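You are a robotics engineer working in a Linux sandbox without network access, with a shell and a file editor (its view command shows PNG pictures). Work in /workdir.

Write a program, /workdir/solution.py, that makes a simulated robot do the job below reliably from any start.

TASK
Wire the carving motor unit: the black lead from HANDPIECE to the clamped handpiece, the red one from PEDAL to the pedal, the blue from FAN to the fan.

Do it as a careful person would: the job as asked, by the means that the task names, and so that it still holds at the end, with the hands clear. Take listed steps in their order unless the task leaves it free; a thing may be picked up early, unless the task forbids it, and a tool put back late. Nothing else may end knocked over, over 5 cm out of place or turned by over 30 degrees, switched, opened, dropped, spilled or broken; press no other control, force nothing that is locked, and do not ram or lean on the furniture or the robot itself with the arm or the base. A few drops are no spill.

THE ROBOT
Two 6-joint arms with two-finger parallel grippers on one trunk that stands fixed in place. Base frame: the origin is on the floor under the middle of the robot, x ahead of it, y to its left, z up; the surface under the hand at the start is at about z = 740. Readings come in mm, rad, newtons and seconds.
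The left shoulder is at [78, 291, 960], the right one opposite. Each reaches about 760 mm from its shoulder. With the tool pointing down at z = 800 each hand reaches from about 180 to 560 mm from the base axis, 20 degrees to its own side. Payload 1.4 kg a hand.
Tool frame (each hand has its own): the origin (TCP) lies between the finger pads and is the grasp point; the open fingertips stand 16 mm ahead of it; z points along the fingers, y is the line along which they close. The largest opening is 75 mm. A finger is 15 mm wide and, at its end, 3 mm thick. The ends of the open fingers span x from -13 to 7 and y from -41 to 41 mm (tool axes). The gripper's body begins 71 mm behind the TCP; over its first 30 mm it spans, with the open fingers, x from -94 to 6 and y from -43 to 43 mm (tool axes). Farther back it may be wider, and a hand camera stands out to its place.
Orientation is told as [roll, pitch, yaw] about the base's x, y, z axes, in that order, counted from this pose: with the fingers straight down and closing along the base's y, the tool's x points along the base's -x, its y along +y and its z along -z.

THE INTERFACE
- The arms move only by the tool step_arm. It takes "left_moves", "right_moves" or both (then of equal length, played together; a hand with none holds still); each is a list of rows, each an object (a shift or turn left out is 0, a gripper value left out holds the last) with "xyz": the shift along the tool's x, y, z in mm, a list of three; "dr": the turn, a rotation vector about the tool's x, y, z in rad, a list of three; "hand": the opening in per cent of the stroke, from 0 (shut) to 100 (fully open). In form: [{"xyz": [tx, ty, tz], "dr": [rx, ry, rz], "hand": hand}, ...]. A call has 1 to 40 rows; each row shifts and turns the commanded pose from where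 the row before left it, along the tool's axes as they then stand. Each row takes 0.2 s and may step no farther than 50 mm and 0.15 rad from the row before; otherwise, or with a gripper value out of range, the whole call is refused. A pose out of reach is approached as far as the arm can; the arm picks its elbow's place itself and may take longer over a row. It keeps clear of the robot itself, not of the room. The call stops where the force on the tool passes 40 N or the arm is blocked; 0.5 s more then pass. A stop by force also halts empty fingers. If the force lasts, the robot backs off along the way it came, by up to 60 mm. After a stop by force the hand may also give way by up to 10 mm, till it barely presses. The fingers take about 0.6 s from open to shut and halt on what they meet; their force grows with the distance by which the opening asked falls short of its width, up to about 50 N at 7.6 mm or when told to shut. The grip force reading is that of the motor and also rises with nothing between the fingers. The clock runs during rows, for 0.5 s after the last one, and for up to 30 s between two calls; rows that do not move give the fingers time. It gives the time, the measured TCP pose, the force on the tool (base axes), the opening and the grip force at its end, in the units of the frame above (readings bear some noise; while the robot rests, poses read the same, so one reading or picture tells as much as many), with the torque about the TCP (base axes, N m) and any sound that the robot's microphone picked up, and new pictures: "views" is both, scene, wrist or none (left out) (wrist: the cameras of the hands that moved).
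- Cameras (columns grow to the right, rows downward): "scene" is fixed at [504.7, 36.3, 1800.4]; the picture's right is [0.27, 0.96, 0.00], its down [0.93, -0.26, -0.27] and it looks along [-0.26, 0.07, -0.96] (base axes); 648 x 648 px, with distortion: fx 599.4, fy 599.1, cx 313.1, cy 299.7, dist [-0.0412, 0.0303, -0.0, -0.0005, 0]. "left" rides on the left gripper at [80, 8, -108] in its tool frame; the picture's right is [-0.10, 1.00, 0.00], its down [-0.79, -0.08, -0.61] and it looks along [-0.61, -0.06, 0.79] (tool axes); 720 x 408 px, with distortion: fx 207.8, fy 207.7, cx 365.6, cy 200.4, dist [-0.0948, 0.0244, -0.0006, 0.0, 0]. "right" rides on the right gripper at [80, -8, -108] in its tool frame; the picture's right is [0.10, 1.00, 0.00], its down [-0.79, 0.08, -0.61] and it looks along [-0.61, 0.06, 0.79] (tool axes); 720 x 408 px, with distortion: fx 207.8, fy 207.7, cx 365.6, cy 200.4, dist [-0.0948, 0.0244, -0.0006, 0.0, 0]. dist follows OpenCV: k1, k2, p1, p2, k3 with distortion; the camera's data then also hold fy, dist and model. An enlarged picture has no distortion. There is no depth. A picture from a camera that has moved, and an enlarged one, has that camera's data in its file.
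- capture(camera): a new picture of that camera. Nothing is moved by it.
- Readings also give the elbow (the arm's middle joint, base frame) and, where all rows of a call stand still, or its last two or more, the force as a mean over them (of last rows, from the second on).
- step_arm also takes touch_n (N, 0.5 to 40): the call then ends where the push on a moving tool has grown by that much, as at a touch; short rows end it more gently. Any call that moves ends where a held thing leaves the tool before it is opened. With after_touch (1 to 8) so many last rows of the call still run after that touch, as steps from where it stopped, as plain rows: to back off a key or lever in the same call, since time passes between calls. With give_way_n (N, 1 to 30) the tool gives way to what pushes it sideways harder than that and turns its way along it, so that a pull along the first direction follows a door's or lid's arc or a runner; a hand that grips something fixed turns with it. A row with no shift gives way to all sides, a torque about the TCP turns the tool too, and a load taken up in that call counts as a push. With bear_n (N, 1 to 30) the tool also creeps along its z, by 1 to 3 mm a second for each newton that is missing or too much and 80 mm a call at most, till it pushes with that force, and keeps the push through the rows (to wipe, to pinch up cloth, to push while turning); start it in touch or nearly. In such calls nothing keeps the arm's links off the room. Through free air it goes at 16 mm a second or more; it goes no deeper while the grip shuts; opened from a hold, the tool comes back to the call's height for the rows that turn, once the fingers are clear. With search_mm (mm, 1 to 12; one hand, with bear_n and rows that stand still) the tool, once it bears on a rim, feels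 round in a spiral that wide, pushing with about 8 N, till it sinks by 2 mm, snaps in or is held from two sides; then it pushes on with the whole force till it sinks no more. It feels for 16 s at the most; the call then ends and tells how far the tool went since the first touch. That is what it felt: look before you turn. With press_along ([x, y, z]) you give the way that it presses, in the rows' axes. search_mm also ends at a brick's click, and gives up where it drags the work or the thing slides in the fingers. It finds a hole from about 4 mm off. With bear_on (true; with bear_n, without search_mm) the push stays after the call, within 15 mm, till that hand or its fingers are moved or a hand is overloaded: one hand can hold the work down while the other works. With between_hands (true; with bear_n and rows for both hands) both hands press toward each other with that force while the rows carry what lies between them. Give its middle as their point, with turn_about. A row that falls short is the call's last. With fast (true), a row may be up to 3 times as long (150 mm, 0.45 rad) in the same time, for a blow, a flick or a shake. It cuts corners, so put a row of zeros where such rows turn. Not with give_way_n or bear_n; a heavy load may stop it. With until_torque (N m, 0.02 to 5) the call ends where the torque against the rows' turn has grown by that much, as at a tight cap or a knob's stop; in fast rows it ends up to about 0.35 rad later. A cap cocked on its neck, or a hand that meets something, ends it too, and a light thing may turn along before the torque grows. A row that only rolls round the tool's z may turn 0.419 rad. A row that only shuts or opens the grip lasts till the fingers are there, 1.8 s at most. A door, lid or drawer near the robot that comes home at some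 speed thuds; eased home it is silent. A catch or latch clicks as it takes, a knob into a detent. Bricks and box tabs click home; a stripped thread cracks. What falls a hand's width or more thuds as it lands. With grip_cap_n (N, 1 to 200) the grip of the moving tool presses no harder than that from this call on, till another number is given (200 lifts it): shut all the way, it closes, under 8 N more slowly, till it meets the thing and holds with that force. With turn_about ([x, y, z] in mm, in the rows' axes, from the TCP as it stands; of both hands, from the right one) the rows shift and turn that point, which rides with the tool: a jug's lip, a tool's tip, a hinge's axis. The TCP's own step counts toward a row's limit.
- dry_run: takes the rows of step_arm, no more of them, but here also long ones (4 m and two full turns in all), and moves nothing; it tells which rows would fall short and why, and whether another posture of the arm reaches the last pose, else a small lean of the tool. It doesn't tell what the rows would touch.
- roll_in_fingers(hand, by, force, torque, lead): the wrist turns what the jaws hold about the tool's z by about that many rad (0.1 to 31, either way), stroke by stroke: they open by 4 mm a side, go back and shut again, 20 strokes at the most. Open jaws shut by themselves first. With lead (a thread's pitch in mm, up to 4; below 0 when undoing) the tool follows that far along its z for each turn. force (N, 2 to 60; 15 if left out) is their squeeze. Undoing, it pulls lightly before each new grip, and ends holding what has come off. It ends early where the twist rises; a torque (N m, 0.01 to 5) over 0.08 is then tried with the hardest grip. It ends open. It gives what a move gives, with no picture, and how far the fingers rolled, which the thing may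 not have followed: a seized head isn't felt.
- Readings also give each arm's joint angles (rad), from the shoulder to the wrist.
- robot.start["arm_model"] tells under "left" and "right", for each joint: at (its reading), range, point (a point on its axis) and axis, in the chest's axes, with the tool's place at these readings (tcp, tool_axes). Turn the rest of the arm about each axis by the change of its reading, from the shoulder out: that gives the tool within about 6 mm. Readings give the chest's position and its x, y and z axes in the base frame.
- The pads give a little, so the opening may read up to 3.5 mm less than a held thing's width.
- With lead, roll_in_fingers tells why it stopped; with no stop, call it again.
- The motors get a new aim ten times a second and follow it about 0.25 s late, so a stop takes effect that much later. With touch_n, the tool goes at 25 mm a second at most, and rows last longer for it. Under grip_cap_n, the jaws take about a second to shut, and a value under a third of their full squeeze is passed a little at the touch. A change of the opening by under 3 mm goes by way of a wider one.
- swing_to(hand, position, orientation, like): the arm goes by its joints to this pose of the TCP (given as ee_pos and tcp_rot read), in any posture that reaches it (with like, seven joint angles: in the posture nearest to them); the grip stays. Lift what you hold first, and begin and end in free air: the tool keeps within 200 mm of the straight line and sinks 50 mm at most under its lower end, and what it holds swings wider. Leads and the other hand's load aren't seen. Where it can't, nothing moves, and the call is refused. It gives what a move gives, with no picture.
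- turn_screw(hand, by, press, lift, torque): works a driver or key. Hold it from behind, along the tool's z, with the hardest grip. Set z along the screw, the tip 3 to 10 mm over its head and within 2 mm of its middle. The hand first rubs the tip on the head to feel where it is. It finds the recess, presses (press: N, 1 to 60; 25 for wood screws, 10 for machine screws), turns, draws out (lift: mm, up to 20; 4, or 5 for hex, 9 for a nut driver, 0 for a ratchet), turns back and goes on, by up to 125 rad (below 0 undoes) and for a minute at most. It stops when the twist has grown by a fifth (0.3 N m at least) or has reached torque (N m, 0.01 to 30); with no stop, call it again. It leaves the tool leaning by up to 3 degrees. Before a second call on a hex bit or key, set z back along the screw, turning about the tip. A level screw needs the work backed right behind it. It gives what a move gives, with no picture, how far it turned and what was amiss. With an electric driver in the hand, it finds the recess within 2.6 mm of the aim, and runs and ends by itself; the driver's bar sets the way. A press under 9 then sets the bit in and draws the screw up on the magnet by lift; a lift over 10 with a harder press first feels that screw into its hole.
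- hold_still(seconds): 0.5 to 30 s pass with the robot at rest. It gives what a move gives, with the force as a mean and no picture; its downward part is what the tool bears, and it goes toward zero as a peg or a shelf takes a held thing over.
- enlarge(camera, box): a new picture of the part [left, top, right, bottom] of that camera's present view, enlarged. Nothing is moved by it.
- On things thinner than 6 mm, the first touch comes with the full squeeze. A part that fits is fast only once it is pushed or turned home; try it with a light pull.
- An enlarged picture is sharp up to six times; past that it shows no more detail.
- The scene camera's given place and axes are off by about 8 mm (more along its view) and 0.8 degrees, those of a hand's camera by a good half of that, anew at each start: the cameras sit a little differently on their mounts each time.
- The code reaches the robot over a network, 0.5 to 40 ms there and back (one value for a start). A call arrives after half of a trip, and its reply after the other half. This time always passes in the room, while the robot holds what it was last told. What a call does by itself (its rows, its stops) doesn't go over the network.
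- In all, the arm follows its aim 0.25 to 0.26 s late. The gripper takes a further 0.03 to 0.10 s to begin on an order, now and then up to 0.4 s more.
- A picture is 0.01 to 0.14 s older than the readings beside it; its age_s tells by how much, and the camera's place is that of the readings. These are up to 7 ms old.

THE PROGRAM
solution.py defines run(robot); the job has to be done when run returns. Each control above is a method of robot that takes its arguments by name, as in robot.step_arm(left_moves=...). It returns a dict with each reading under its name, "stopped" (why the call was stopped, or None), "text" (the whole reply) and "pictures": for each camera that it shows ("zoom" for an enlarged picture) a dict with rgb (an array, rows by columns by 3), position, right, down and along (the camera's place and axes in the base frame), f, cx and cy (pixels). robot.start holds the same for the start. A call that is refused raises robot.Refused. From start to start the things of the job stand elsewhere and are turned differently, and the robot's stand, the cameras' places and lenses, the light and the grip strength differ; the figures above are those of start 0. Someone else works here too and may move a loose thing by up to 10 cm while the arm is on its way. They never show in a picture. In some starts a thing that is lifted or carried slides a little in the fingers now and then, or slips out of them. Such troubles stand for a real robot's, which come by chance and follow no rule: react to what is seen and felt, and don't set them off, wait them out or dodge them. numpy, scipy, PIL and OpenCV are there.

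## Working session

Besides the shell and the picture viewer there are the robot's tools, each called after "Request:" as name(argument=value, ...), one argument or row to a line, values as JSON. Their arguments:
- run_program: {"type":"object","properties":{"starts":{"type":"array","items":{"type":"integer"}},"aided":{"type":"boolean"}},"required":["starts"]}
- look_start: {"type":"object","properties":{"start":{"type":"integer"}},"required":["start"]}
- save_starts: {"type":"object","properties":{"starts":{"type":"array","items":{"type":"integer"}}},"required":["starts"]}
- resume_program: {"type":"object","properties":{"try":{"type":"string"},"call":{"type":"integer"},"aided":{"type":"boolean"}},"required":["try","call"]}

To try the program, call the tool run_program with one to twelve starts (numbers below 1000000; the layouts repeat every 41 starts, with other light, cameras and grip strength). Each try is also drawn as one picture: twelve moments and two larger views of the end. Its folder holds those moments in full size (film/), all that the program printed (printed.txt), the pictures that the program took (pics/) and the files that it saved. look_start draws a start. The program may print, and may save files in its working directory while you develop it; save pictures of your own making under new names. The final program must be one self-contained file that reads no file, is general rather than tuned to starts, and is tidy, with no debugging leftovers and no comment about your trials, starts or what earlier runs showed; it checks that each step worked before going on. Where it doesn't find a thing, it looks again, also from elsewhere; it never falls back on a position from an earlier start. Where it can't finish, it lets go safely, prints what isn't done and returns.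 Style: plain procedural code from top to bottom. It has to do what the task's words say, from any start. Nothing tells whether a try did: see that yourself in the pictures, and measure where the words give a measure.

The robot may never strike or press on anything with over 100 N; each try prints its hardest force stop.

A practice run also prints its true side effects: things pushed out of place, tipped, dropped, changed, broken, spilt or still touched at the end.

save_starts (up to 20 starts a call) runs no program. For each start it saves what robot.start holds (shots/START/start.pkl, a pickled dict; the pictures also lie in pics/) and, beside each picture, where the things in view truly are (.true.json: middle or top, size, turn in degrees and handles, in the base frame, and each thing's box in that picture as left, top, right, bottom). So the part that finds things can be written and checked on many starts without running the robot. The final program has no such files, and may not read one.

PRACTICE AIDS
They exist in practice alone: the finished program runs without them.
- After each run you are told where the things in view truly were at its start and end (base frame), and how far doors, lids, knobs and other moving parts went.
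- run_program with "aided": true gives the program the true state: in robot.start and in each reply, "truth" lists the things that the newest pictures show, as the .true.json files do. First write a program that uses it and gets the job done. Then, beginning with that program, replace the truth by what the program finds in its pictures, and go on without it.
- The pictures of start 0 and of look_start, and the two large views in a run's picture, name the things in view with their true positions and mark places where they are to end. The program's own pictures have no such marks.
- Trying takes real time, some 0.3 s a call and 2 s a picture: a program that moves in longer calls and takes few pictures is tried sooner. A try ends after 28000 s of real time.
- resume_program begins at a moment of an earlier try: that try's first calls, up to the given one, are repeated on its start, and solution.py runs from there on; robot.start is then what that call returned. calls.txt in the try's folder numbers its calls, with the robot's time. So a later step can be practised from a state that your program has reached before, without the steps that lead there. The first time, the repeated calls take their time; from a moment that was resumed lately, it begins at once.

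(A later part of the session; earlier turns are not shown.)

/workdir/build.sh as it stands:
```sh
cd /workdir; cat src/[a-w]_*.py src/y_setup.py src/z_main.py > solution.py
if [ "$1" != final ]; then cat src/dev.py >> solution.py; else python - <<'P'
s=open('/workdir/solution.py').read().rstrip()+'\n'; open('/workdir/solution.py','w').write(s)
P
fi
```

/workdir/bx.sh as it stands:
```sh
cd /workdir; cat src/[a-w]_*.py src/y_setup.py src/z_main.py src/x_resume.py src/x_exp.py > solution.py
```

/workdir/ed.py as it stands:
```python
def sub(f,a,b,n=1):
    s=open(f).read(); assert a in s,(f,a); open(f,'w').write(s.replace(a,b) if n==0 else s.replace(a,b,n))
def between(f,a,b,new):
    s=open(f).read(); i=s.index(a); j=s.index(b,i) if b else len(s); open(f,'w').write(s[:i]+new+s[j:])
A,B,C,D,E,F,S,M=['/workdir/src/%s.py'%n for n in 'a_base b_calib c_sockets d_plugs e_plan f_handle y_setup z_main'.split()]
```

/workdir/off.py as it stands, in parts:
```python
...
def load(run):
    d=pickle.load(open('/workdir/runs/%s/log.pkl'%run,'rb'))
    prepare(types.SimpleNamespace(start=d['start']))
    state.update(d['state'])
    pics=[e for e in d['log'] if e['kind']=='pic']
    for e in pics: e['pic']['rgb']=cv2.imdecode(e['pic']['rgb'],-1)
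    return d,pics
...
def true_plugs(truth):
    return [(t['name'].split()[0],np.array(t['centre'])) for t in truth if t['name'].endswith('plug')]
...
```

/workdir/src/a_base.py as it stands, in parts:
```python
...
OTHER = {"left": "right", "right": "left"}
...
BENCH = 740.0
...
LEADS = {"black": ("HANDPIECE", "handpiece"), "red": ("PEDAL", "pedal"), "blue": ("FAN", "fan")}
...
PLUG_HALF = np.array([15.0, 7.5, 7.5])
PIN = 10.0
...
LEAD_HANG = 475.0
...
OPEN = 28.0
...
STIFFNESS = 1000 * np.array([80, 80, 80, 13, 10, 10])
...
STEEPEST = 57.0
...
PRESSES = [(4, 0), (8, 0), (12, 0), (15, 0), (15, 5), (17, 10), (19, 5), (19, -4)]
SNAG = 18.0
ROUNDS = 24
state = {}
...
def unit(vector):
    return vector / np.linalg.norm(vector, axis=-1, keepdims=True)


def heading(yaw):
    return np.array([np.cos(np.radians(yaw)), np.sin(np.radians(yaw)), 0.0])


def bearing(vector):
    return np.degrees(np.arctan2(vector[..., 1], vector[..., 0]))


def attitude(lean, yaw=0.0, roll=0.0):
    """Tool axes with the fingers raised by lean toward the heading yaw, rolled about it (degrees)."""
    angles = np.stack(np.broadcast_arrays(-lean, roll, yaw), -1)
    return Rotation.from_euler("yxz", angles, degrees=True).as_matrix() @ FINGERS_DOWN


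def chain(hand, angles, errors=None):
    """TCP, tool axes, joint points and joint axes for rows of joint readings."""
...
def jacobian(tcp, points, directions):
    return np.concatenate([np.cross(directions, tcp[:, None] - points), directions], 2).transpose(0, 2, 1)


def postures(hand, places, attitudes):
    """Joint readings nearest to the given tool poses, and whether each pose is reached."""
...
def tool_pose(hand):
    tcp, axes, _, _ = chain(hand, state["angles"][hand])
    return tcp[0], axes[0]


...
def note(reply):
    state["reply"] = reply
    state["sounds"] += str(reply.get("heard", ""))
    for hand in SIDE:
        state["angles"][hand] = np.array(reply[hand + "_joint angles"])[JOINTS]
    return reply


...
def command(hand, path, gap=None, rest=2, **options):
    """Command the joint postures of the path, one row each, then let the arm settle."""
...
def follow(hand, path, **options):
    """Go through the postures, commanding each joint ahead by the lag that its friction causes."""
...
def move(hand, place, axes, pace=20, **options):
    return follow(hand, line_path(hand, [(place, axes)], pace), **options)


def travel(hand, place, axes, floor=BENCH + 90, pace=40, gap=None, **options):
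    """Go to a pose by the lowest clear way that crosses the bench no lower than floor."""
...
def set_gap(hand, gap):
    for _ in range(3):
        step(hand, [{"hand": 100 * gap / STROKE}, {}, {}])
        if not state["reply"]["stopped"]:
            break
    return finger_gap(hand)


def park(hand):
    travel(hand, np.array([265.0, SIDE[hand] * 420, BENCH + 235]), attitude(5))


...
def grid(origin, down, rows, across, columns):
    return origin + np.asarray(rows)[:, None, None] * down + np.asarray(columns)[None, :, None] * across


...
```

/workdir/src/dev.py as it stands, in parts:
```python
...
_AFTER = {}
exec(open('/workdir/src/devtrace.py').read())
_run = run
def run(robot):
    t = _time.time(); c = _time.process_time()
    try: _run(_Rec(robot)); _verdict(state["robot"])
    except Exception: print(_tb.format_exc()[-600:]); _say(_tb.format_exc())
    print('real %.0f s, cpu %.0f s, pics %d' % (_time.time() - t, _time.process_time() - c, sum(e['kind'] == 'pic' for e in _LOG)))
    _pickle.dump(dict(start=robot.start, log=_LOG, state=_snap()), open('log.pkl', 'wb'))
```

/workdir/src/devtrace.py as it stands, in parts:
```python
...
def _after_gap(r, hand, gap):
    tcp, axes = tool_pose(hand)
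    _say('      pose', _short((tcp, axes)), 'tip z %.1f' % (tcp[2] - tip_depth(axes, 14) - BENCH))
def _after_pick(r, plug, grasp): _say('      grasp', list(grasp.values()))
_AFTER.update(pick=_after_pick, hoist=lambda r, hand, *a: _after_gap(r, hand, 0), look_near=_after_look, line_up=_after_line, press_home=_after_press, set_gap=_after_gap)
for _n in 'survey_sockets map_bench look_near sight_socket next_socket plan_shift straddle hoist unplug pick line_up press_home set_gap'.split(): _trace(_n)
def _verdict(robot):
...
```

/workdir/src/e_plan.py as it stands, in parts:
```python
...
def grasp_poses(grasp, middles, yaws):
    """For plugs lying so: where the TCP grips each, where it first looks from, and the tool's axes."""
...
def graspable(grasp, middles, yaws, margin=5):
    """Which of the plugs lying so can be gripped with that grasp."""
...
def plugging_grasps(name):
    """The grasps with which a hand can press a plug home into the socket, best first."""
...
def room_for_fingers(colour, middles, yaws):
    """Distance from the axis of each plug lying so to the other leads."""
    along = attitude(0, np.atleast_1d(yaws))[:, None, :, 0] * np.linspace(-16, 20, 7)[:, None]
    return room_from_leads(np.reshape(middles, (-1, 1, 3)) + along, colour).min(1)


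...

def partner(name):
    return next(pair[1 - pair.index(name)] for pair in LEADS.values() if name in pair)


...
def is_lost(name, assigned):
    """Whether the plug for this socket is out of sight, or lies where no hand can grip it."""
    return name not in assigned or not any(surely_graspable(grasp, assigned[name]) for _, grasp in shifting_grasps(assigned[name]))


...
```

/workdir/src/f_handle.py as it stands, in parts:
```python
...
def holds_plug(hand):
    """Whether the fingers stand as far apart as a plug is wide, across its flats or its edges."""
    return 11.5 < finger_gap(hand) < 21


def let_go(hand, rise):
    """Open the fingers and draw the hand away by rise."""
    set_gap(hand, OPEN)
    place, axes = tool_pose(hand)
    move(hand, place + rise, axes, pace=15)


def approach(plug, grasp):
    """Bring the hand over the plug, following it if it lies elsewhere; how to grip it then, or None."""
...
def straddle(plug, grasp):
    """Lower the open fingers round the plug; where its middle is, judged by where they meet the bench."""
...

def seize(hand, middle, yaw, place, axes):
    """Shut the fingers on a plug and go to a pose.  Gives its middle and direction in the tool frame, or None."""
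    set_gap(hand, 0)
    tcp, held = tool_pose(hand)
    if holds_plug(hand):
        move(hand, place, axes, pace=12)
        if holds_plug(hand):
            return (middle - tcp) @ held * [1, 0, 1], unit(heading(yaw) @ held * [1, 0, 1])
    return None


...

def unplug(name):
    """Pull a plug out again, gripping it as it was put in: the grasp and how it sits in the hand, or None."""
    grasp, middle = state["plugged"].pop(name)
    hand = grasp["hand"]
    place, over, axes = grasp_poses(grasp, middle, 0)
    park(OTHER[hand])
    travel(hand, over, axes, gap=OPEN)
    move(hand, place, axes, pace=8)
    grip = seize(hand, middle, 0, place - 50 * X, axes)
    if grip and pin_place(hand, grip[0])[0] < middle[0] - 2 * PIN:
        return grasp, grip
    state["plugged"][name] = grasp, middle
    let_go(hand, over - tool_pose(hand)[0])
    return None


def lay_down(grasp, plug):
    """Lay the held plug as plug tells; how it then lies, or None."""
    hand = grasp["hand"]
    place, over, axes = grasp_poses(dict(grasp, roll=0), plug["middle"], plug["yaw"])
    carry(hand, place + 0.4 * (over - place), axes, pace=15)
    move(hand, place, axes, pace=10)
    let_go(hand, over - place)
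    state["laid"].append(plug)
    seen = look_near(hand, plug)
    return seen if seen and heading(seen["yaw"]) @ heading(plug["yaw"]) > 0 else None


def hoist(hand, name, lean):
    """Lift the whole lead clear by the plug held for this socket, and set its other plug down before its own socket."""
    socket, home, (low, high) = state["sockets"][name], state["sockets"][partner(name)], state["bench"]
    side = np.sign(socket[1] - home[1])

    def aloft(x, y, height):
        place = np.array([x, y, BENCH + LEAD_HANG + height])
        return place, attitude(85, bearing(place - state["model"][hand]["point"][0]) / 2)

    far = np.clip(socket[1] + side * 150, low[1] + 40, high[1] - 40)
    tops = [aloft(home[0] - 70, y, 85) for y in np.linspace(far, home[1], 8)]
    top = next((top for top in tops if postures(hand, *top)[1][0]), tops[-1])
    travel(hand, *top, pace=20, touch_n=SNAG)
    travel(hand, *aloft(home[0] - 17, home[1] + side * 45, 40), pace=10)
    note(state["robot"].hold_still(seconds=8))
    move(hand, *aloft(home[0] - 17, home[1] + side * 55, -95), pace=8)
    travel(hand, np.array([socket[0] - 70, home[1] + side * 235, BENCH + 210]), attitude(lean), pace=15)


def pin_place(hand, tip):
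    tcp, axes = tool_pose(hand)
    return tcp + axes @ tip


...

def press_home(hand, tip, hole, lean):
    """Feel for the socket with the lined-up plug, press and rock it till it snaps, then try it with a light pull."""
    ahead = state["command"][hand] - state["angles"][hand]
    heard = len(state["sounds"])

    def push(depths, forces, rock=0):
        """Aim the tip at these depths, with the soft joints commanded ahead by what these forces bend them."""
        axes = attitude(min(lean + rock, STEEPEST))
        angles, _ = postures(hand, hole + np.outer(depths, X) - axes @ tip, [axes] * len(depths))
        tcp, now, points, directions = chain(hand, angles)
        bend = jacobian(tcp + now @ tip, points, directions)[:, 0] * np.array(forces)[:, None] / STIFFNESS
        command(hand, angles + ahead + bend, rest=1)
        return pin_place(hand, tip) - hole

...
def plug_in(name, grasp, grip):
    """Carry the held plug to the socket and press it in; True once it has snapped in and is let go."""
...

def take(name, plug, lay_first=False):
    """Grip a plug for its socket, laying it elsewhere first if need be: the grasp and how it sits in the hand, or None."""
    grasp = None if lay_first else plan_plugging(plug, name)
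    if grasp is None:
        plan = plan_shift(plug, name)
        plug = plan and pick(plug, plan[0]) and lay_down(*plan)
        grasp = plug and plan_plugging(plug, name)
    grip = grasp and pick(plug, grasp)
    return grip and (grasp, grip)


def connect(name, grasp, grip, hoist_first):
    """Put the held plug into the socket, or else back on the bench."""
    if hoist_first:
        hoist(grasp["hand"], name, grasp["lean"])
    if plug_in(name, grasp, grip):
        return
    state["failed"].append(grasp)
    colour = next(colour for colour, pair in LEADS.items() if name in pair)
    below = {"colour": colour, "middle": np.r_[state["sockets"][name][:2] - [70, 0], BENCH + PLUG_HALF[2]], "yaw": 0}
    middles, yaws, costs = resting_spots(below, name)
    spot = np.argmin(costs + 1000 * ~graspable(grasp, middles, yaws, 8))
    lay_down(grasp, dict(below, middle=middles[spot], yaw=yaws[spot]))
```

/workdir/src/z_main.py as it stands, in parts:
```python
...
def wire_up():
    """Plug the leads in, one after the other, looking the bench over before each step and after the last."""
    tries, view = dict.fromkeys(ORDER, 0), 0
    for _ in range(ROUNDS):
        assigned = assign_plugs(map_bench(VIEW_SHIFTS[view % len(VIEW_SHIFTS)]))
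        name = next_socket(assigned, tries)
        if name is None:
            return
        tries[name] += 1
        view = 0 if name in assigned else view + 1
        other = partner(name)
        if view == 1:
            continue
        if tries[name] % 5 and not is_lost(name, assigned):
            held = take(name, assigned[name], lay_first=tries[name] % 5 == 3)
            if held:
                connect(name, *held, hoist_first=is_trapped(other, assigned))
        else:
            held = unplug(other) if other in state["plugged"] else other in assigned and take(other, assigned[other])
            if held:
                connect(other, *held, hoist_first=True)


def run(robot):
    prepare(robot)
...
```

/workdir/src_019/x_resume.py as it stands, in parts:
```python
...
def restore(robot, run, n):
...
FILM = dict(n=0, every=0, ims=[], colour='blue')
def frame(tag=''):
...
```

Request:
resume_program(
  try="025_start56",
  call=154,
  aided=true,
)

```text
start 56: the program ran to its end; ended at 291 s after 24 calls; force stops 0; side effects: mm red lead b is still touched; picture: runs/026_start56/film.png
truly, at the start (base frame, mm): red lead middle [380.0, -37.0, 743.0]; red plug middle [432.0, 186.0, 747.0], turned 20.0 degrees; red plug middle [348.0, -265.0, 747.0], turned -44.0 degrees; blue lead middle [376.0, 247.0, 744.0]; blue plug middle [348.0, 474.0, 747.0], turned -41.0 degrees; blue plug middle [411.0, 21.0, 748.0], turned -83.0 degrees; black lead middle [351.0, 47.0, 743.0]; black plug middle [422.0, 263.0, 747.0], turned -135.0 degrees; black plug middle [289.0, -172.0, 747.0], turned -86.0 degrees; carving motor unit middle [521.0, 110.0, 800.0], turned -90.0 degrees; clamped handpiece middle [505.0, -100.0, 772.0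], turned -90.0 degrees; dust fan middle [529.0, 370.0, 837.0], turned -90.0 degrees; speed pedal middle [517.0, -240.0, 765.0], turned -90.0 degrees
truly, at the end (base frame, mm): red lead middle [295.0, -140.0, 830.0]; red plug middle [413.0, -86.0, 747.0], turned -123.0 degrees; red plug middle [399.0, -202.0, 939.0], turned -172.0 degrees; blue lead middle [348.0, 108.0, 746.0]; blue plug middle [337.0, 337.0, 747.0], turned 114.0 degrees; blue plug middle [375.0, -120.0, 747.0], turned 93.0 degrees; black lead middle [316.0, 7.0, 755.0]; black plug middle [443.0, 110.0, 779.0], turned -2.0 degrees; black plug middle [410.0, -99.0, 784.0], turned -169.0 degrees; speed pedal middle [517.0, -240.0, 765.0], turned -90.0 degrees; clamped handpiece middle [505.0, -100.0, 772.0], turned -90.0 degrees; gold ball burr middle [325.0, 595.0, 770.0], turned -90.0 degrees; blue taper burr middle [325.0, 635.0, 771.0], turned -90.0 degrees; dust fan middle [529.0, 370.0, 837.0], turned -90.0 degrees; ribbed lock ring middle [170.0, 600.0, 755.0], turned -90.0 degrees; burr block middle [325.0, 635.0, 750.0], turned -90.0 degrees
0  [array([430., 180., 747.]), array([ 366., -268.,  778.])] snapsnapsnap
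1 [ 375. -278.  991.] [array([386.,  62., 747.]), array([ 382., -293.,  984.])] snapsnapsnap
2 [ 385. -316. 1206.] [array([ 346., -255.,  764.]), array([ 398., -322., 1209.])] snapsnapsnap
3 [ 394. -334. 1297.] [array([ 376., -352.,  847.]), array([ 408., -335., 1303.])] snapsnapsnap
4 [ 409. -232. 1279.] [array([ 388., -224.,  828.]), array([ 423., -233., 1285.])] snapsnapsnap
5 [ 427. -128. 1264.] [array([ 408., -109.,  815.]), array([ 442., -126., 1270.])] snapsnapsnap
6 [ 443.  -18. 1250.] [array([ 417., -106.,  809.]), array([ 458.,  -14., 1256.])] snapsnapsnap
7 [ 445.  -13. 1251.] [array([ 418., -105.,  810.]), array([ 460.,   -9., 1257.])] snapsnapsnap
8 [ 445.  -18. 1161.] [array([411., -88., 799.]), array([ 459.,  -13., 1165.])] snapsnapsnap
9 [ 446.  -21. 1122.] [array([412., -70., 785.]), array([ 459.,  -18., 1127.])] snapsnapsnap
10 [ 410. -130. 1021.] [array([410., -75., 747.]), array([ 424., -128., 1015.])] snapsnapsnap
11 [ 386. -203.  951.] [array([413., -86., 747.]), array([ 399., -202.,  939.])] snapsnapsnap
```

View /workdir/runs/026_start56/strip.png

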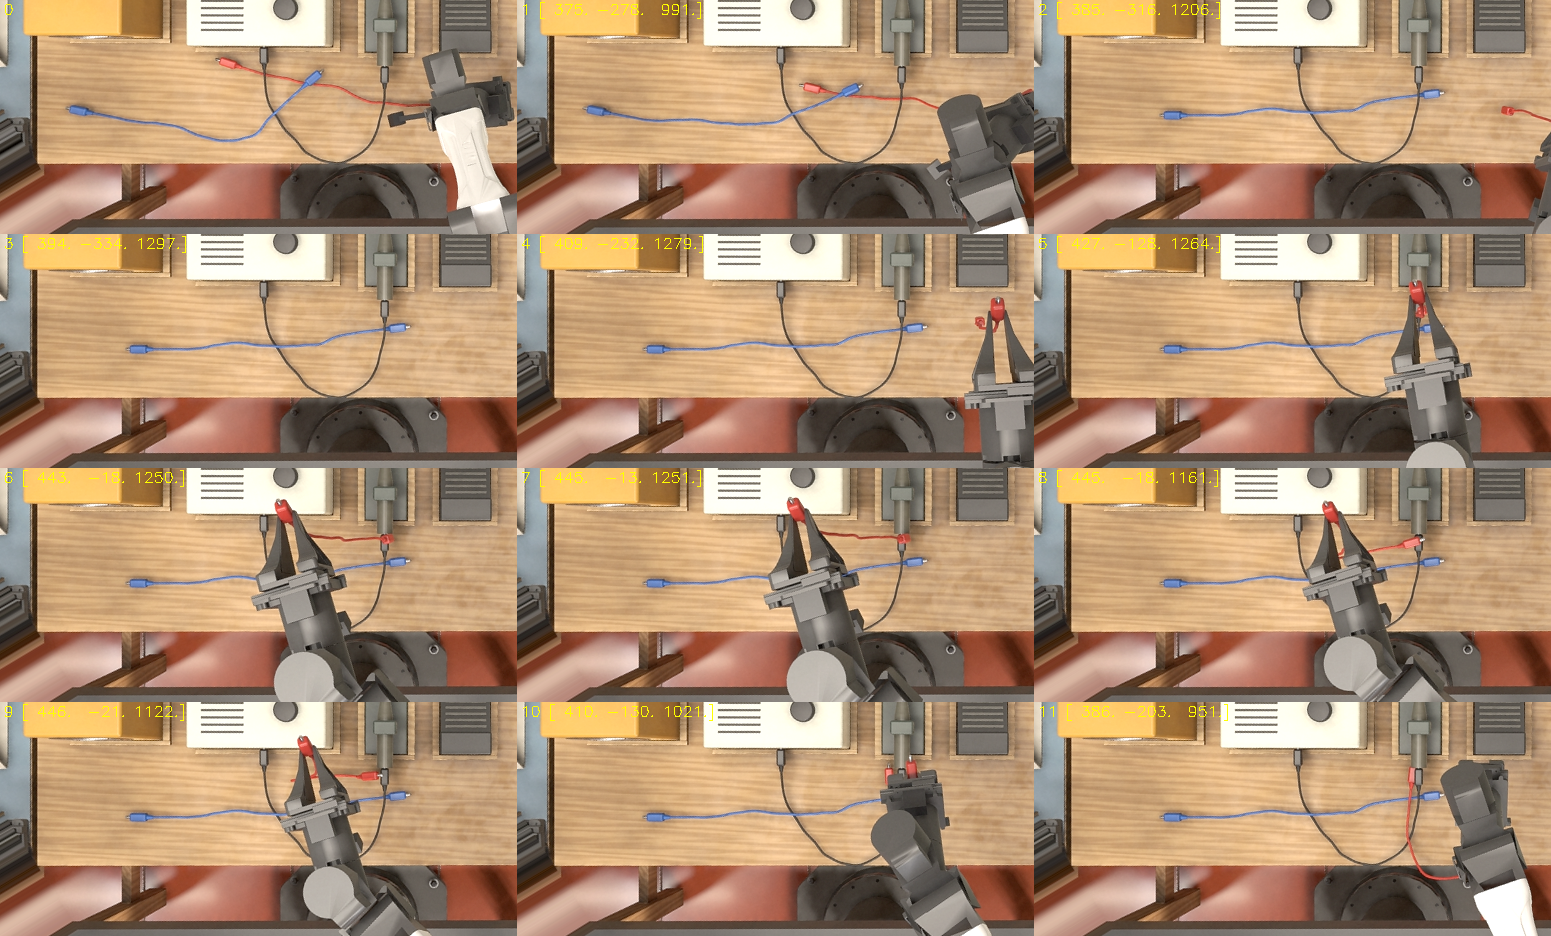

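```bash
cd /workdir && cat > e2.py <<'E'
exec(open('ed.py').read())
between(F,'def seize(','def lay_down','''def seize(hand, middle, yaw):
    """Shut the fingers on a plug that lies so; gives its middle and direction in the tool frame."""
    set_gap(hand, 0)
    tcp, axes = tool_pose(hand)
    return (middle - tcp) @ axes * [1, 0, 1], unit(heading(yaw) @ axes * [1, 0, 1])


def pick(plug, grasp):
    """Grip the plug and lift it a little; how it sits in the hand, or None with the hand empty."""
    hand, plug = grasp["hand"], approach(plug, grasp)
    if plug:
        place, over, axes = grasp_poses(grasp, plug["middle"], plug["yaw"])
        grip = seize(hand, straddle(plug, grasp), plug["yaw"])
        if holds_plug(hand):
            move(hand, place + 0.45 * (over - place), axes, pace=12)
        if holds_plug(hand):
            return grip
        let_go(hand, over - tool_pose(hand)[0])
    state["failed"].append(grasp)
    return None


''')
between(F,'def hoist(','def pin_place','''def aloft(hand, spot, height):
    """A pose that lets the held lead hang with its lower end so high over the spot."""
    place = np.r_[spot[:2], BENCH + LEAD_HANG + height]
    attitudes = attitude([85, 95, 105, 115], bearing(place - state["model"][hand]["point"][0]) / 2)
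    reached = postures(hand, [place] * len(attitudes), attitudes)[1]
    return place, attitudes[reached.argmax() if reached.any() else -1]


def hoist(name, grasp):
    """Lift the lead clear of the others by the plug held for this socket, and lay its other plug before its own socket."""
    hand, socket, home = grasp["hand"], state["sockets"][name], state["sockets"][partner(name)]
    aside = np.sign(socket[1] - home[1]) * Y
    spot = landing_spot(partner(name), aside) + (25 + grasp["lean"] / 2) * X
    travel(hand, *aloft(hand, socket - 60 * X - 50 * aside, 150), pace=20, touch_n=SNAG)
    travel(hand, *aloft(hand, spot, 100), pace=10)
    note(state["robot"].hold_still(seconds=8))
    move(hand, *aloft(hand, spot + 10 * aside, -95), pace=8)
    travel(hand, np.array([socket[0] - 70, home[1], BENCH + 210]) + 235 * aside, attitude(grasp["lean"]), pace=15)


''')
sub(F,'def press_home(','''def strained(hand, tip, targets, axes, forces):
    """Postures with the pin's tip at the targets, the soft joints set ahead by what these forces along x bend them."""
    angles, _ = postures(hand, targets - axes @ tip, [axes] * len(targets))
    tcp, now, points, directions = chain(hand, angles)
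    return angles + jacobian(tcp + now @ tip, points, directions)[:, 0] * np.array(forces)[:, None] / STIFFNESS


def press_home(''')
between(F,'        """Aim the tip at these depths','        return pin_place(hand, tip) - hole','''        axes = attitude(min(lean + rock, STEEPEST))
        command(hand, strained(hand, tip, hole + np.outer(depths, X), axes, forces) + ahead, rest=1)
''')
sub(F,'def take(','''def unplug(name):
    """Pull a plug out again, gripping it as it was put in: the grasp and how it sits in the hand, or None."""
    grasp, middle = state["plugged"].pop(name)
    hand = grasp["hand"]
    place, over, axes = grasp_poses(grasp, middle, 0)
    park(OTHER[hand])
    travel(hand, over, axes, gap=OPEN)
    move(hand, place, axes, pace=8)
    grip = seize(hand, middle, 0)
    axes, seat = tool_pose(hand)[1], pin_place(hand, grip[0])
    for force in PULLS if holds_plug(hand) else []:
        now = np.r_[pin_place(hand, grip[0])[0], seat[1:]]
        follow(hand, strained(hand, grip[0], now + [force / 5 * X], axes, [force]))
        if pin_place(hand, grip[0])[0] < seat[0] - 1.5 * PIN:
            move(hand, place - 50 * X, axes, pace=12)
            if holds_plug(hand):
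                return grasp, grip
            break
    state["plugged"][name] = grasp, middle
    let_go(hand, over - tool_pose(hand)[0])
    return None


def take(''')
sub(A,'SNAG = 18.0','PULLS = [-6, -10, -13, -16, -16, -19, -19, 0, 10, 17, 0]  # A plug that doesn\'t come is pressed home again.\nSNAG = 18.0')
between(F,'def connect(','    if plug_in','''def connect(name, grasp, grip):
    """Put the held plug into the socket, or else back on the bench."""
    if partner(name) not in state["plugged"]:
        hoist(name, grasp)
''')
sub(F,'''    colour = next(colour for colour, pair in LEADS.items() if name in pair)
    below = {"colour": colour, "middle": np.r_[state["sockets"][name][:2] - [70, 0], BENCH + PLUG_HALF[2]], "yaw": 0}
''','''    below = {"colour": colour_for(name), "middle": under(name) - 70 * X, "yaw": 0}
''')
sub(E,'def partner(','''def landing_spot(name, aside):
    """Where to lay a hanging plug before its socket, toward the given side: free of other leads and easy to grip."""
    spots = grid(under(name), X, [-70, -60, -85, -100], aside, [45, 20, 70]).reshape(-1, 3)
    yaws = np.full(len(spots), -25 * aside[1])
    merit = np.minimum(room_for_fingers(colour_for(name), spots, yaws), 30) - np.arange(len(spots))
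    merit += 30 * np.any([graspable(grasp, spots, yaws, 12) for grasp in plugging_grasps(name)], axis=0)
    return spots[merit.argmax()]


def under(name):
    """The middle of a plug that lay on the bench right under the socket."""
    return np.r_[state["sockets"][name][:2], BENCH + PLUG_HALF[2]]


def colour_for(name):
    return next(colour for colour, pair in LEADS.items() if name in pair)


def partner(''')
between(M,'        other = partner(name)','def run(','''        if view == 1:
            continue
        if tries[name] % 5 and not is_lost(name, assigned):
            held = take(name, assigned[name], lay_first=tries[name] % 5 == 3)
        else:
            # A plug that can't be had is laid anew, by hoisting the lead at its other end.
            name = partner(name)
            held = unplug(name) if name in state["plugged"] else name in assigned and take(name, assigned[name])
        if held:
            connect(name, *held)


''')
sub('/workdir/src/devtrace.py','hoist=lambda r, hand, *a: _after_gap(r, hand, 0), ','')
sub('/workdir/src/devtrace.py',' hoist unplug',' landing_spot hoist unplug')
E
python e2.py && cat > src/x_exp.py <<'E'
def run(robot):
    restore(robot, '025_start55', 157); FILM['colour'] = 'black'
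    f0 = follow
    def f(hand, *a, **k):
        r = f0(hand, *a, **k); q = state['reply']; print(q['left_ee_pos'], np.degrees(q['left_tcp_rot']).round(), q['left_contact_force'], q.get('heard', ''), q['stopped'] or ''); return r
    globals()['follow'] = f
    held = unplug('handpiece'); globals()['follow'] = f0
    frame(); FILM['every'] = 16; print(landing_spot('HANDPIECE', -Y))
    hoist('handpiece', held[0]); FILM['every'] = 0
    print(plug_in('handpiece', *held)); frame()
E
sh bx.sh
```

```text
(no output)
```

Request:
resume_program(
  try="025_start55",
  call=157,
  aided=true,
)

```text
start 55: the program crashed; ended at 282 s after 9 calls; force stops 0; side effects: mm black lead b is still touched; picture: runs/027_start55/film.png
truly, at the start (base frame, mm): red lead middle [484.0, 82.0, 743.0]; red plug middle [434.0, 307.0, 747.0], turned 90.0 degrees; red plug middle [512.0, -145.0, 747.0], turned 81.0 degrees; blue lead middle [430.0, 212.0, 744.0]; blue plug middle [380.0, 436.0, 747.0], turned -31.0 degrees; blue plug middle [479.0, -12.0, 747.0], turned -106.0 degrees; black lead middle [405.0, 230.0, 743.0]; black plug middle [418.0, 458.0, 747.0], turned -102.0 degrees; black plug middle [392.0, 1.0, 747.0], turned 30.0 degrees; lantern post middle [297.0, -650.0, 810.0], turned 0.0 degrees; lantern post middle [343.0, -650.0, 810.0], turned 0.0 degrees; pierced panel middle [460.0, -600.0, 794.0], turned 0.0 degrees; pierced panel middle [460.0, -630.0, 794.0], turned 0.0 degrees; pierced panel middle [460.0, -660.0, 794.0], turned 0.0 degrees; post block middle [320.0, -695.0, 752.0], turned -90.0 degrees; lantern post middle [343.0, -740.0, 810.0], turned 0.0 degrees
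truly, at the end (base frame, mm): red lead middle [489.0, 83.0, 743.0]; red plug middle [471.0, 311.0, 747.0], turned -12.0 degrees; red plug middle [512.0, -145.0, 747.0], turned 8.0 degrees; blue lead middle [427.0, 211.0, 744.0]; blue plug middle [379.0, 436.0, 747.0], turned 98.0 degrees; blue plug middle [479.0, -13.0, 747.0], turned 164.0 degrees; black lead middle [391.0, 105.0, 748.0]; black plug middle [440.0, 317.0, 747.0], turned -3.0 degrees; black plug middle [459.0, -46.0, 776.0], turned -170.0 degrees; clamped handpiece middle [604.0, -50.0, 772.0], turned -90.0 degrees; speed pedal middle [616.0, -190.0, 765.0], turned -90.0 degrees; carving motor unit middle [621.0, 160.0, 800.0], turned -90.0 degrees; lantern post middle [297.0, -650.0, 810.0], turned 0.0 degrees; lantern post middle [343.0, -650.0, 810.0], turned 0.0 degrees; pierced panel middle [460.0, -600.0, 794.0], turned 0.0 degrees; pierced panel middle [460.0, -630.0, 794.0], turned 0.0 degrees
[398.0, 314.8, 970.2] [  1. -15.   5.] [-4.1, -0.5, -3.0]  
[494.2, -54.2, 878.0] [ -1. -37.   1.] [-5.3, 5.6, -1.8]  
[494.6, -51.8, 794.5] [  0. -36.   0.] [-3.3, 1.6, 0.8]  
[489.7, -56.9, 793.5] [ -0. -36.  -0.] [2.3, 1.9, 3.9]  
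[487.7, -57.3, 794.1] [ -1. -36.   1.] [12.7, -5.3, 0.5]  
[414.8, -56.1, 762.2] [  3. -24.  -8.] [-0.1, 1.7, 5.1] pop 
[444.9, -50.8, 788.7] [  0. -36.   0.] [3.8, -4.4, -1.1]  
0  [array([440., 317., 747.]), array([459., -46., 776.])] psnapsnappop
[482. 141. 748.]
Traceback (most recent call last):
  File "solution.py", line 1355, in run
    hoist('handpiece', held[0]); FILM['every'] = 0
    ~~~~~^^^^^^^^^^^^^^^^^^^^^^
  File "solution.py", line 1100, in hoist
    travel(hand, *aloft(hand, socket - 60 * X - 50 * aside, 150), pace=20, touch_n=SNAG)
                  ~~~~~^^^^^^^^^^^^^^^^^^^^^^^^^^^^^^^^^^^^^^^^^
  File "solution.py", line 1090, in aloft
    attitudes = attitude([85, 95, 105, 115], bearing(place - state["model"][hand]["point"][0]) / 2)
  File "solution.py", line 83, in attitude
    angles = np.stack(np.broadcast_arrays(-lean, roll, yaw), -1)
                                          ^^^^^
TypeError: bad operand type for unary -: 'list'
```

```bash
cd /workdir && cat > e3.py <<'E'
exec(open('ed.py').read())
sub(F,'attitude([85, 95, 105, 115],','attitude(np.arange(85, 116, 10),')
between(F,'    axes, seat = tool_pose','    let_go(hand, over - tool_pose(hand)[0])\n    return None\n\n\ndef take','''    axes, seat, heard = tool_pose(hand)[1], pin_place(hand, grip[0]), len(state["sounds"])
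    for depth, force in PULLS:
        if holds_plug(hand) and "pop" not in state["sounds"][heard:]:
            shares = np.array([0.4, 0.7, 1])
            command(hand, strained(hand, grip[0], seat + np.outer(shares * depth, X), axes, shares * force))
    if "pop" not in state["sounds"][heard:]:
        state["plugged"][name] = grasp, middle
    elif holds_plug(hand):
        move(hand, place - 50 * X, axes, pace=12)
        return grasp, grip
''')
between(A,'PULLS =','SNAG','''# Depths and forces that pull a plug out; the last ones press it home again if it doesn't come.
PULLS = [(-50, 0), (-28, -7), (-12, -12), (-6, -17), (0, 0), (3, 17), (0, 0)]
''')
E
python e3.py; sed -i 's/f0 = follow/f0 = command/; s/\[.follow.\]/["command"]/g' src/x_exp.py; sh bx.sh
```

```text
(no output)
```

Request:
resume_program(
  try="025_start55",
  call=157,
  aided=true,
)

```text
start 55: the program crashed; ended at 292 s after 14 calls; force stops 0; side effects: none; picture: runs/028_start55/film.png
truly, at the start (base frame, mm): red lead middle [484.0, 82.0, 743.0]; red plug middle [434.0, 307.0, 747.0], turned 90.0 degrees; red plug middle [512.0, -145.0, 747.0], turned 81.0 degrees; blue lead middle [430.0, 212.0, 744.0]; blue plug middle [380.0, 436.0, 747.0], turned -31.0 degrees; blue plug middle [479.0, -12.0, 747.0], turned -106.0 degrees; black lead middle [405.0, 230.0, 743.0]; black plug middle [418.0, 458.0, 747.0], turned -102.0 degrees; black plug middle [392.0, 1.0, 747.0], turned 30.0 degrees; lantern post middle [297.0, -650.0, 810.0], turned 0.0 degrees; lantern post middle [343.0, -650.0, 810.0], turned 0.0 degrees; pierced panel middle [460.0, -600.0, 794.0], turned 0.0 degrees; pierced panel middle [460.0, -630.0, 794.0], turned 0.0 degrees;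 pierced panel middle [460.0, -660.0, 794.0], turned 0.0 degrees; post block middle [320.0, -695.0, 752.0], turned -90.0 degrees; lantern post middle [343.0, -740.0, 810.0], turned 0.0 degrees
truly, at the end (base frame, mm): red lead middle [489.0, 83.0, 743.0]; red plug middle [471.0, 311.0, 747.0], turned -12.0 degrees; red plug middle [512.0, -145.0, 747.0], turned 8.0 degrees; blue lead middle [427.0, 211.0, 744.0]; blue plug middle [379.0, 436.0, 747.0], turned 104.0 degrees; blue plug middle [479.0, -13.0, 747.0], turned 164.0 degrees; black lead middle [417.0, 99.0, 750.0]; black plug middle [440.0, 317.0, 747.0], turned -8.0 degrees; black plug middle [510.0, -49.0, 784.0], turned 176.0 degrees; clamped handpiece middle [605.0, -49.0, 772.0], turned -90.0 degrees; speed pedal middle [616.0, -190.0, 765.0], turned -90.0 degrees; carving motor unit middle [621.0, 160.0, 800.0], turned -90.0 degrees; lantern post middle [297.0, -650.0, 810.0], turned 0.0 degrees; lantern post middle [343.0, -650.0, 810.0], turned 0.0 degrees; pierced panel middle [460.0, -600.0, 794.0], turned 0.0 degrees; pierced panel middle [460.0, -630.0, 794.0], turned 0.0 degrees
[397.8, 314.7, 970.0] [  1. -15.   5.] [-4.6, 0.0, -1.3]  
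[494.8, -54.9, 878.5] [ -1. -37.   1.] [-2.3, 2.1, -0.1]  
[498.5, -53.5, 800.2] [ -1. -37.   1.] [-0.1, -1.1, 1.5]  
[489.8, -57.9, 798.6] [ -7. -43.   8.] [15.5, -6.2, -6.1]  
[488.0, -58.1, 798.4] [ -4. -40.   4.] [14.1, -3.7, 0.7]  
[487.7, -58.0, 798.9] [ -3. -37.   2.] [12.8, -1.6, 1.3]  
[491.5, -56.5, 800.5] [ -2. -38.   2.] [0.6, 0.3, 0.3]  stopped in row 5 (left hand): the arm was blocked; the commanded pose is now the measured one
[493.4, -54.4, 800.9] [ -1. -37.   1.] [-5.2, 4.9, -1.3]  
[504.7, -49.7, 802.8] [ -2. -38.   3.] [-17.4, 3.6, -2.4]  
[497.6, -55.8, 801.2] [ -2. -37.   1.] [3.1, -3.3, 1.3]  
[494.9, -52.0, 867.4] [ -1. -36.   1.] [-0.4, -0.4, -2.9]  
0  [array([440., 317., 747.]), array([510., -49., 784.])] snapsnapsnap
[482. 141. 748.]
Traceback (most recent call last):
  File "solution.py", line 1356, in run
    hoist('handpiece', held[0]); FILM['every'] = 0
                       ~~~~^^^
TypeError: 'NoneType' object is not subscriptable
```

View /workdir/runs/028_start55/strip.png

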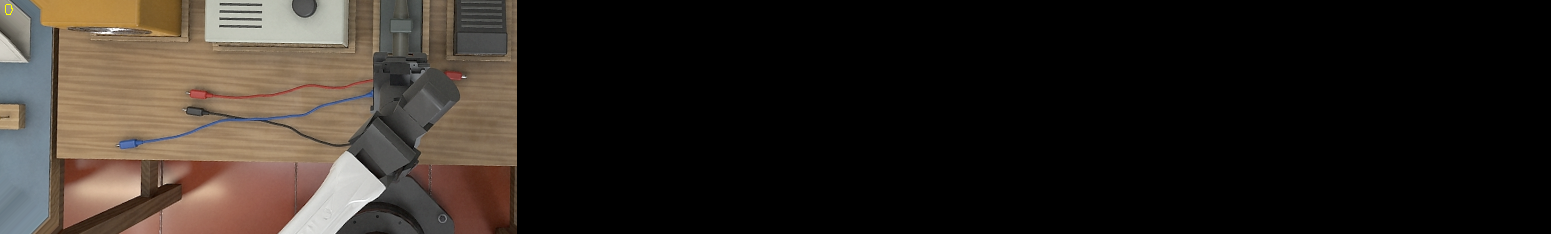

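```bash
cd /workdir && cat > e3.py <<'E'
exec(open('ed.py').read())
sub(A,'(-28, -7), (-12, -12), (-6, -17), (0, 0)','(-25, -11), (-15, -16), (-15, -21), (0, 0)')
sub(F,'np.array([0.4, 0.7, 1])','np.array([0.6, 1])')
sub(F,'axes, shares * force))','axes, shares * force), rest=1)')
E
python e3.py; sh bx.sh
```

```text
(no output)
```

Request:
resume_program(
  try="025_start55",
  call=157,
  aided=true,
)

```text
start 55: the program ran to its end; ended at 363 s after 50 calls; force stops 0; side effects: none; picture: runs/029_start55/film.png
truly, at the start (base frame, mm): red lead middle [484.0, 82.0, 743.0]; red plug middle [434.0, 307.0, 747.0], turned 90.0 degrees; red plug middle [512.0, -145.0, 747.0], turned 81.0 degrees; blue lead middle [430.0, 212.0, 744.0]; blue plug middle [380.0, 436.0, 747.0], turned -31.0 degrees; blue plug middle [479.0, -12.0, 747.0], turned -106.0 degrees; black lead middle [405.0, 230.0, 743.0]; black plug middle [418.0, 458.0, 747.0], turned -102.0 degrees; black plug middle [392.0, 1.0, 747.0], turned 30.0 degrees; lantern post middle [297.0, -650.0, 810.0], turned 0.0 degrees; lantern post middle [343.0, -650.0, 810.0], turned 0.0 degrees; pierced panel middle [460.0, -600.0, 794.0], turned 0.0 degrees; pierced panel middle [460.0, -630.0, 794.0], turned 0.0 degrees; pierced panel middle [460.0, -660.0, 794.0], turned 0.0 degrees; post block middle [320.0, -695.0, 752.0], turned -90.0 degrees; lantern post middle [343.0, -740.0, 810.0], turned 0.0 degrees
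truly, at the end (base frame, mm): red lead middle [489.0, 83.0, 743.0]; red plug middle [471.0, 311.0, 747.0], turned -17.0 degrees; red plug middle [512.0, -145.0, 747.0], turned 5.0 degrees; blue lead middle [420.0, 203.0, 743.0]; blue plug middle [380.0, 428.0, 747.0], turned -72.0 degrees; blue plug middle [481.0, -17.0, 747.0], turned -78.0 degrees; black lead middle [385.0, 47.0, 753.0]; black plug middle [485.0, 148.0, 751.0], turned -10.0 degrees; black plug middle [509.0, -49.0, 784.0], turned -156.0 degrees; clamped handpiece middle [605.0, -49.0, 772.0], turned -90.0 degrees; speed pedal middle [616.0, -190.0, 765.0], turned -90.0 degrees; carving motor unit middle [621.0, 160.0, 800.0], turned -90.0 degrees; lantern post middle [297.0, -650.0, 810.0], turned 0.0 degrees; lantern post middle [343.0, -650.0, 810.0], turned 0.0 degrees; pierced panel middle [460.0, -600.0, 794.0], turned 0.0 degrees; pierced panel middle [460.0, -630.0, 794.0], turned 0.0 degrees
[397.8, 314.7, 970.0] [  1. -15.   5.] [-4.6, 0.0, -1.3]  
[493.7, -53.9, 877.6] [ -1. -37.   1.] [-4.9, 4.9, -0.9]  
[496.2, -53.0, 795.7] [ -1. -37.   1.] [-2.1, 1.2, 1.0]  
[487.8, -57.8, 793.8] [ -6. -42.   7.] [15.6, -6.3, -6.2]  
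[413.8, -58.0, 771.0] [  2. -27.  -6.] [-1.0, -0.5, 0.3] pop 
[445.6, -51.7, 793.1] [ -0. -36.   0.] [3.8, -5.4, -1.3]  
0  [array([440., 317., 747.]), array([458., -47., 779.])] psnapsnappop
[482. 141. 748.]
1 [ 450.  -23. 1088.] [array([424., 239., 752.]), array([ 473.,  -26., 1083.])] psnapsnappop
2 [ 463.   -4. 1363.] [array([460.,  16., 909.]), array([ 481.,  -11., 1367.])] psnapsnappop
3 [ 463.   -4. 1363.] [array([452.,  -2., 909.]), array([ 481.,  -11., 1367.])] psnapsnappop
4 [ 523.  134. 1318.] [array([514., 113., 866.]), array([ 543.,  129., 1320.])] psnapsnappop
5 [ 524.  139. 1316.] [array([517., 121., 864.]), array([ 545.,  134., 1318.])] psnapsnappop
6 [ 525.  135. 1185.] [array([494., 147., 759.]), array([ 547.,  131., 1187.])] psnapsnappop
7 [ 526.  130. 1118.] [array([485., 148., 751.]), array([ 549.,  127., 1120.])] psnapsnappop
8 [464. -43. 977.] [array([485., 148., 751.]), array([486., -44., 967.])] psnapsnappop
9 [451. -73. 952.] [array([485., 148., 751.]), array([473., -73., 942.])] psnapsnappop
True
10  [array([485., 148., 751.]), array([509., -49., 784.])] psnappopsnap
```

```bash
cd /workdir && sh build.sh && cat > chk.py <<'E'
# chk.py RUN : per start: sounds, stops, shifts, failed picks, loose plugs' nearest approach to the front edge, landing errors
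import sys,re
exec(open('off.py').read())
for r in sorted(glob.glob('runs/%s_*'%sys.argv[1])):
    s=int(r.split('start')[1]); T=open(r+'/trace.txt').read(); d=pickle.load(open(r+'/log.pkl','rb')); edge=d['state']['bench'][0][0]
    M=[e for e in d['log'] if e['kind']=='pic' and e['by']=='map_bench']; line=''
    for k in range(1,len(M)//2):
        P=[(c,p) for e in M[2*k:2*k+2] for c,p in true_plugs(e['truth'] or []) if not set(LEADS[c])&set(e['plugged'])]
        if P: line+=' '+'/'.join('%s%d'%(c[-1],min(p[0] for cc,p in P if cc==c)-edge) for c in ('red','blue') if any(cc==c for cc,_ in P))
    land=[]
    for n,name,v in re.findall(r'#(\d+) t=\d+ landing_spot\((\w+)\) -> \[(.*?)\]',T):
        v=np.array(v.split(),float); nx=[e for e in M if e['n']>int(n)][:2]
        P=[p for e in nx for c,p in true_plugs(e['truth'] or []) if name in LEADS[c] and p[2]<758]
        land.append('%s%s'%(name[0],min((p-v for p in P),key=np.linalg.norm)[:2].round().astype(int) if P else '?'))
    print(s,s%41,'maps',len(M)//2,'shift',T.count('plan_shift'),'miss',T.count('pick() -> None'),'nopress',len(re.findall(r'press_home.*False',T)),{w:T.count(w) for w in ('pop','thud','unplug','out of reach','touch') if w in T} or '',line,' '.join(land))
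E
```

```text
(no output)
```

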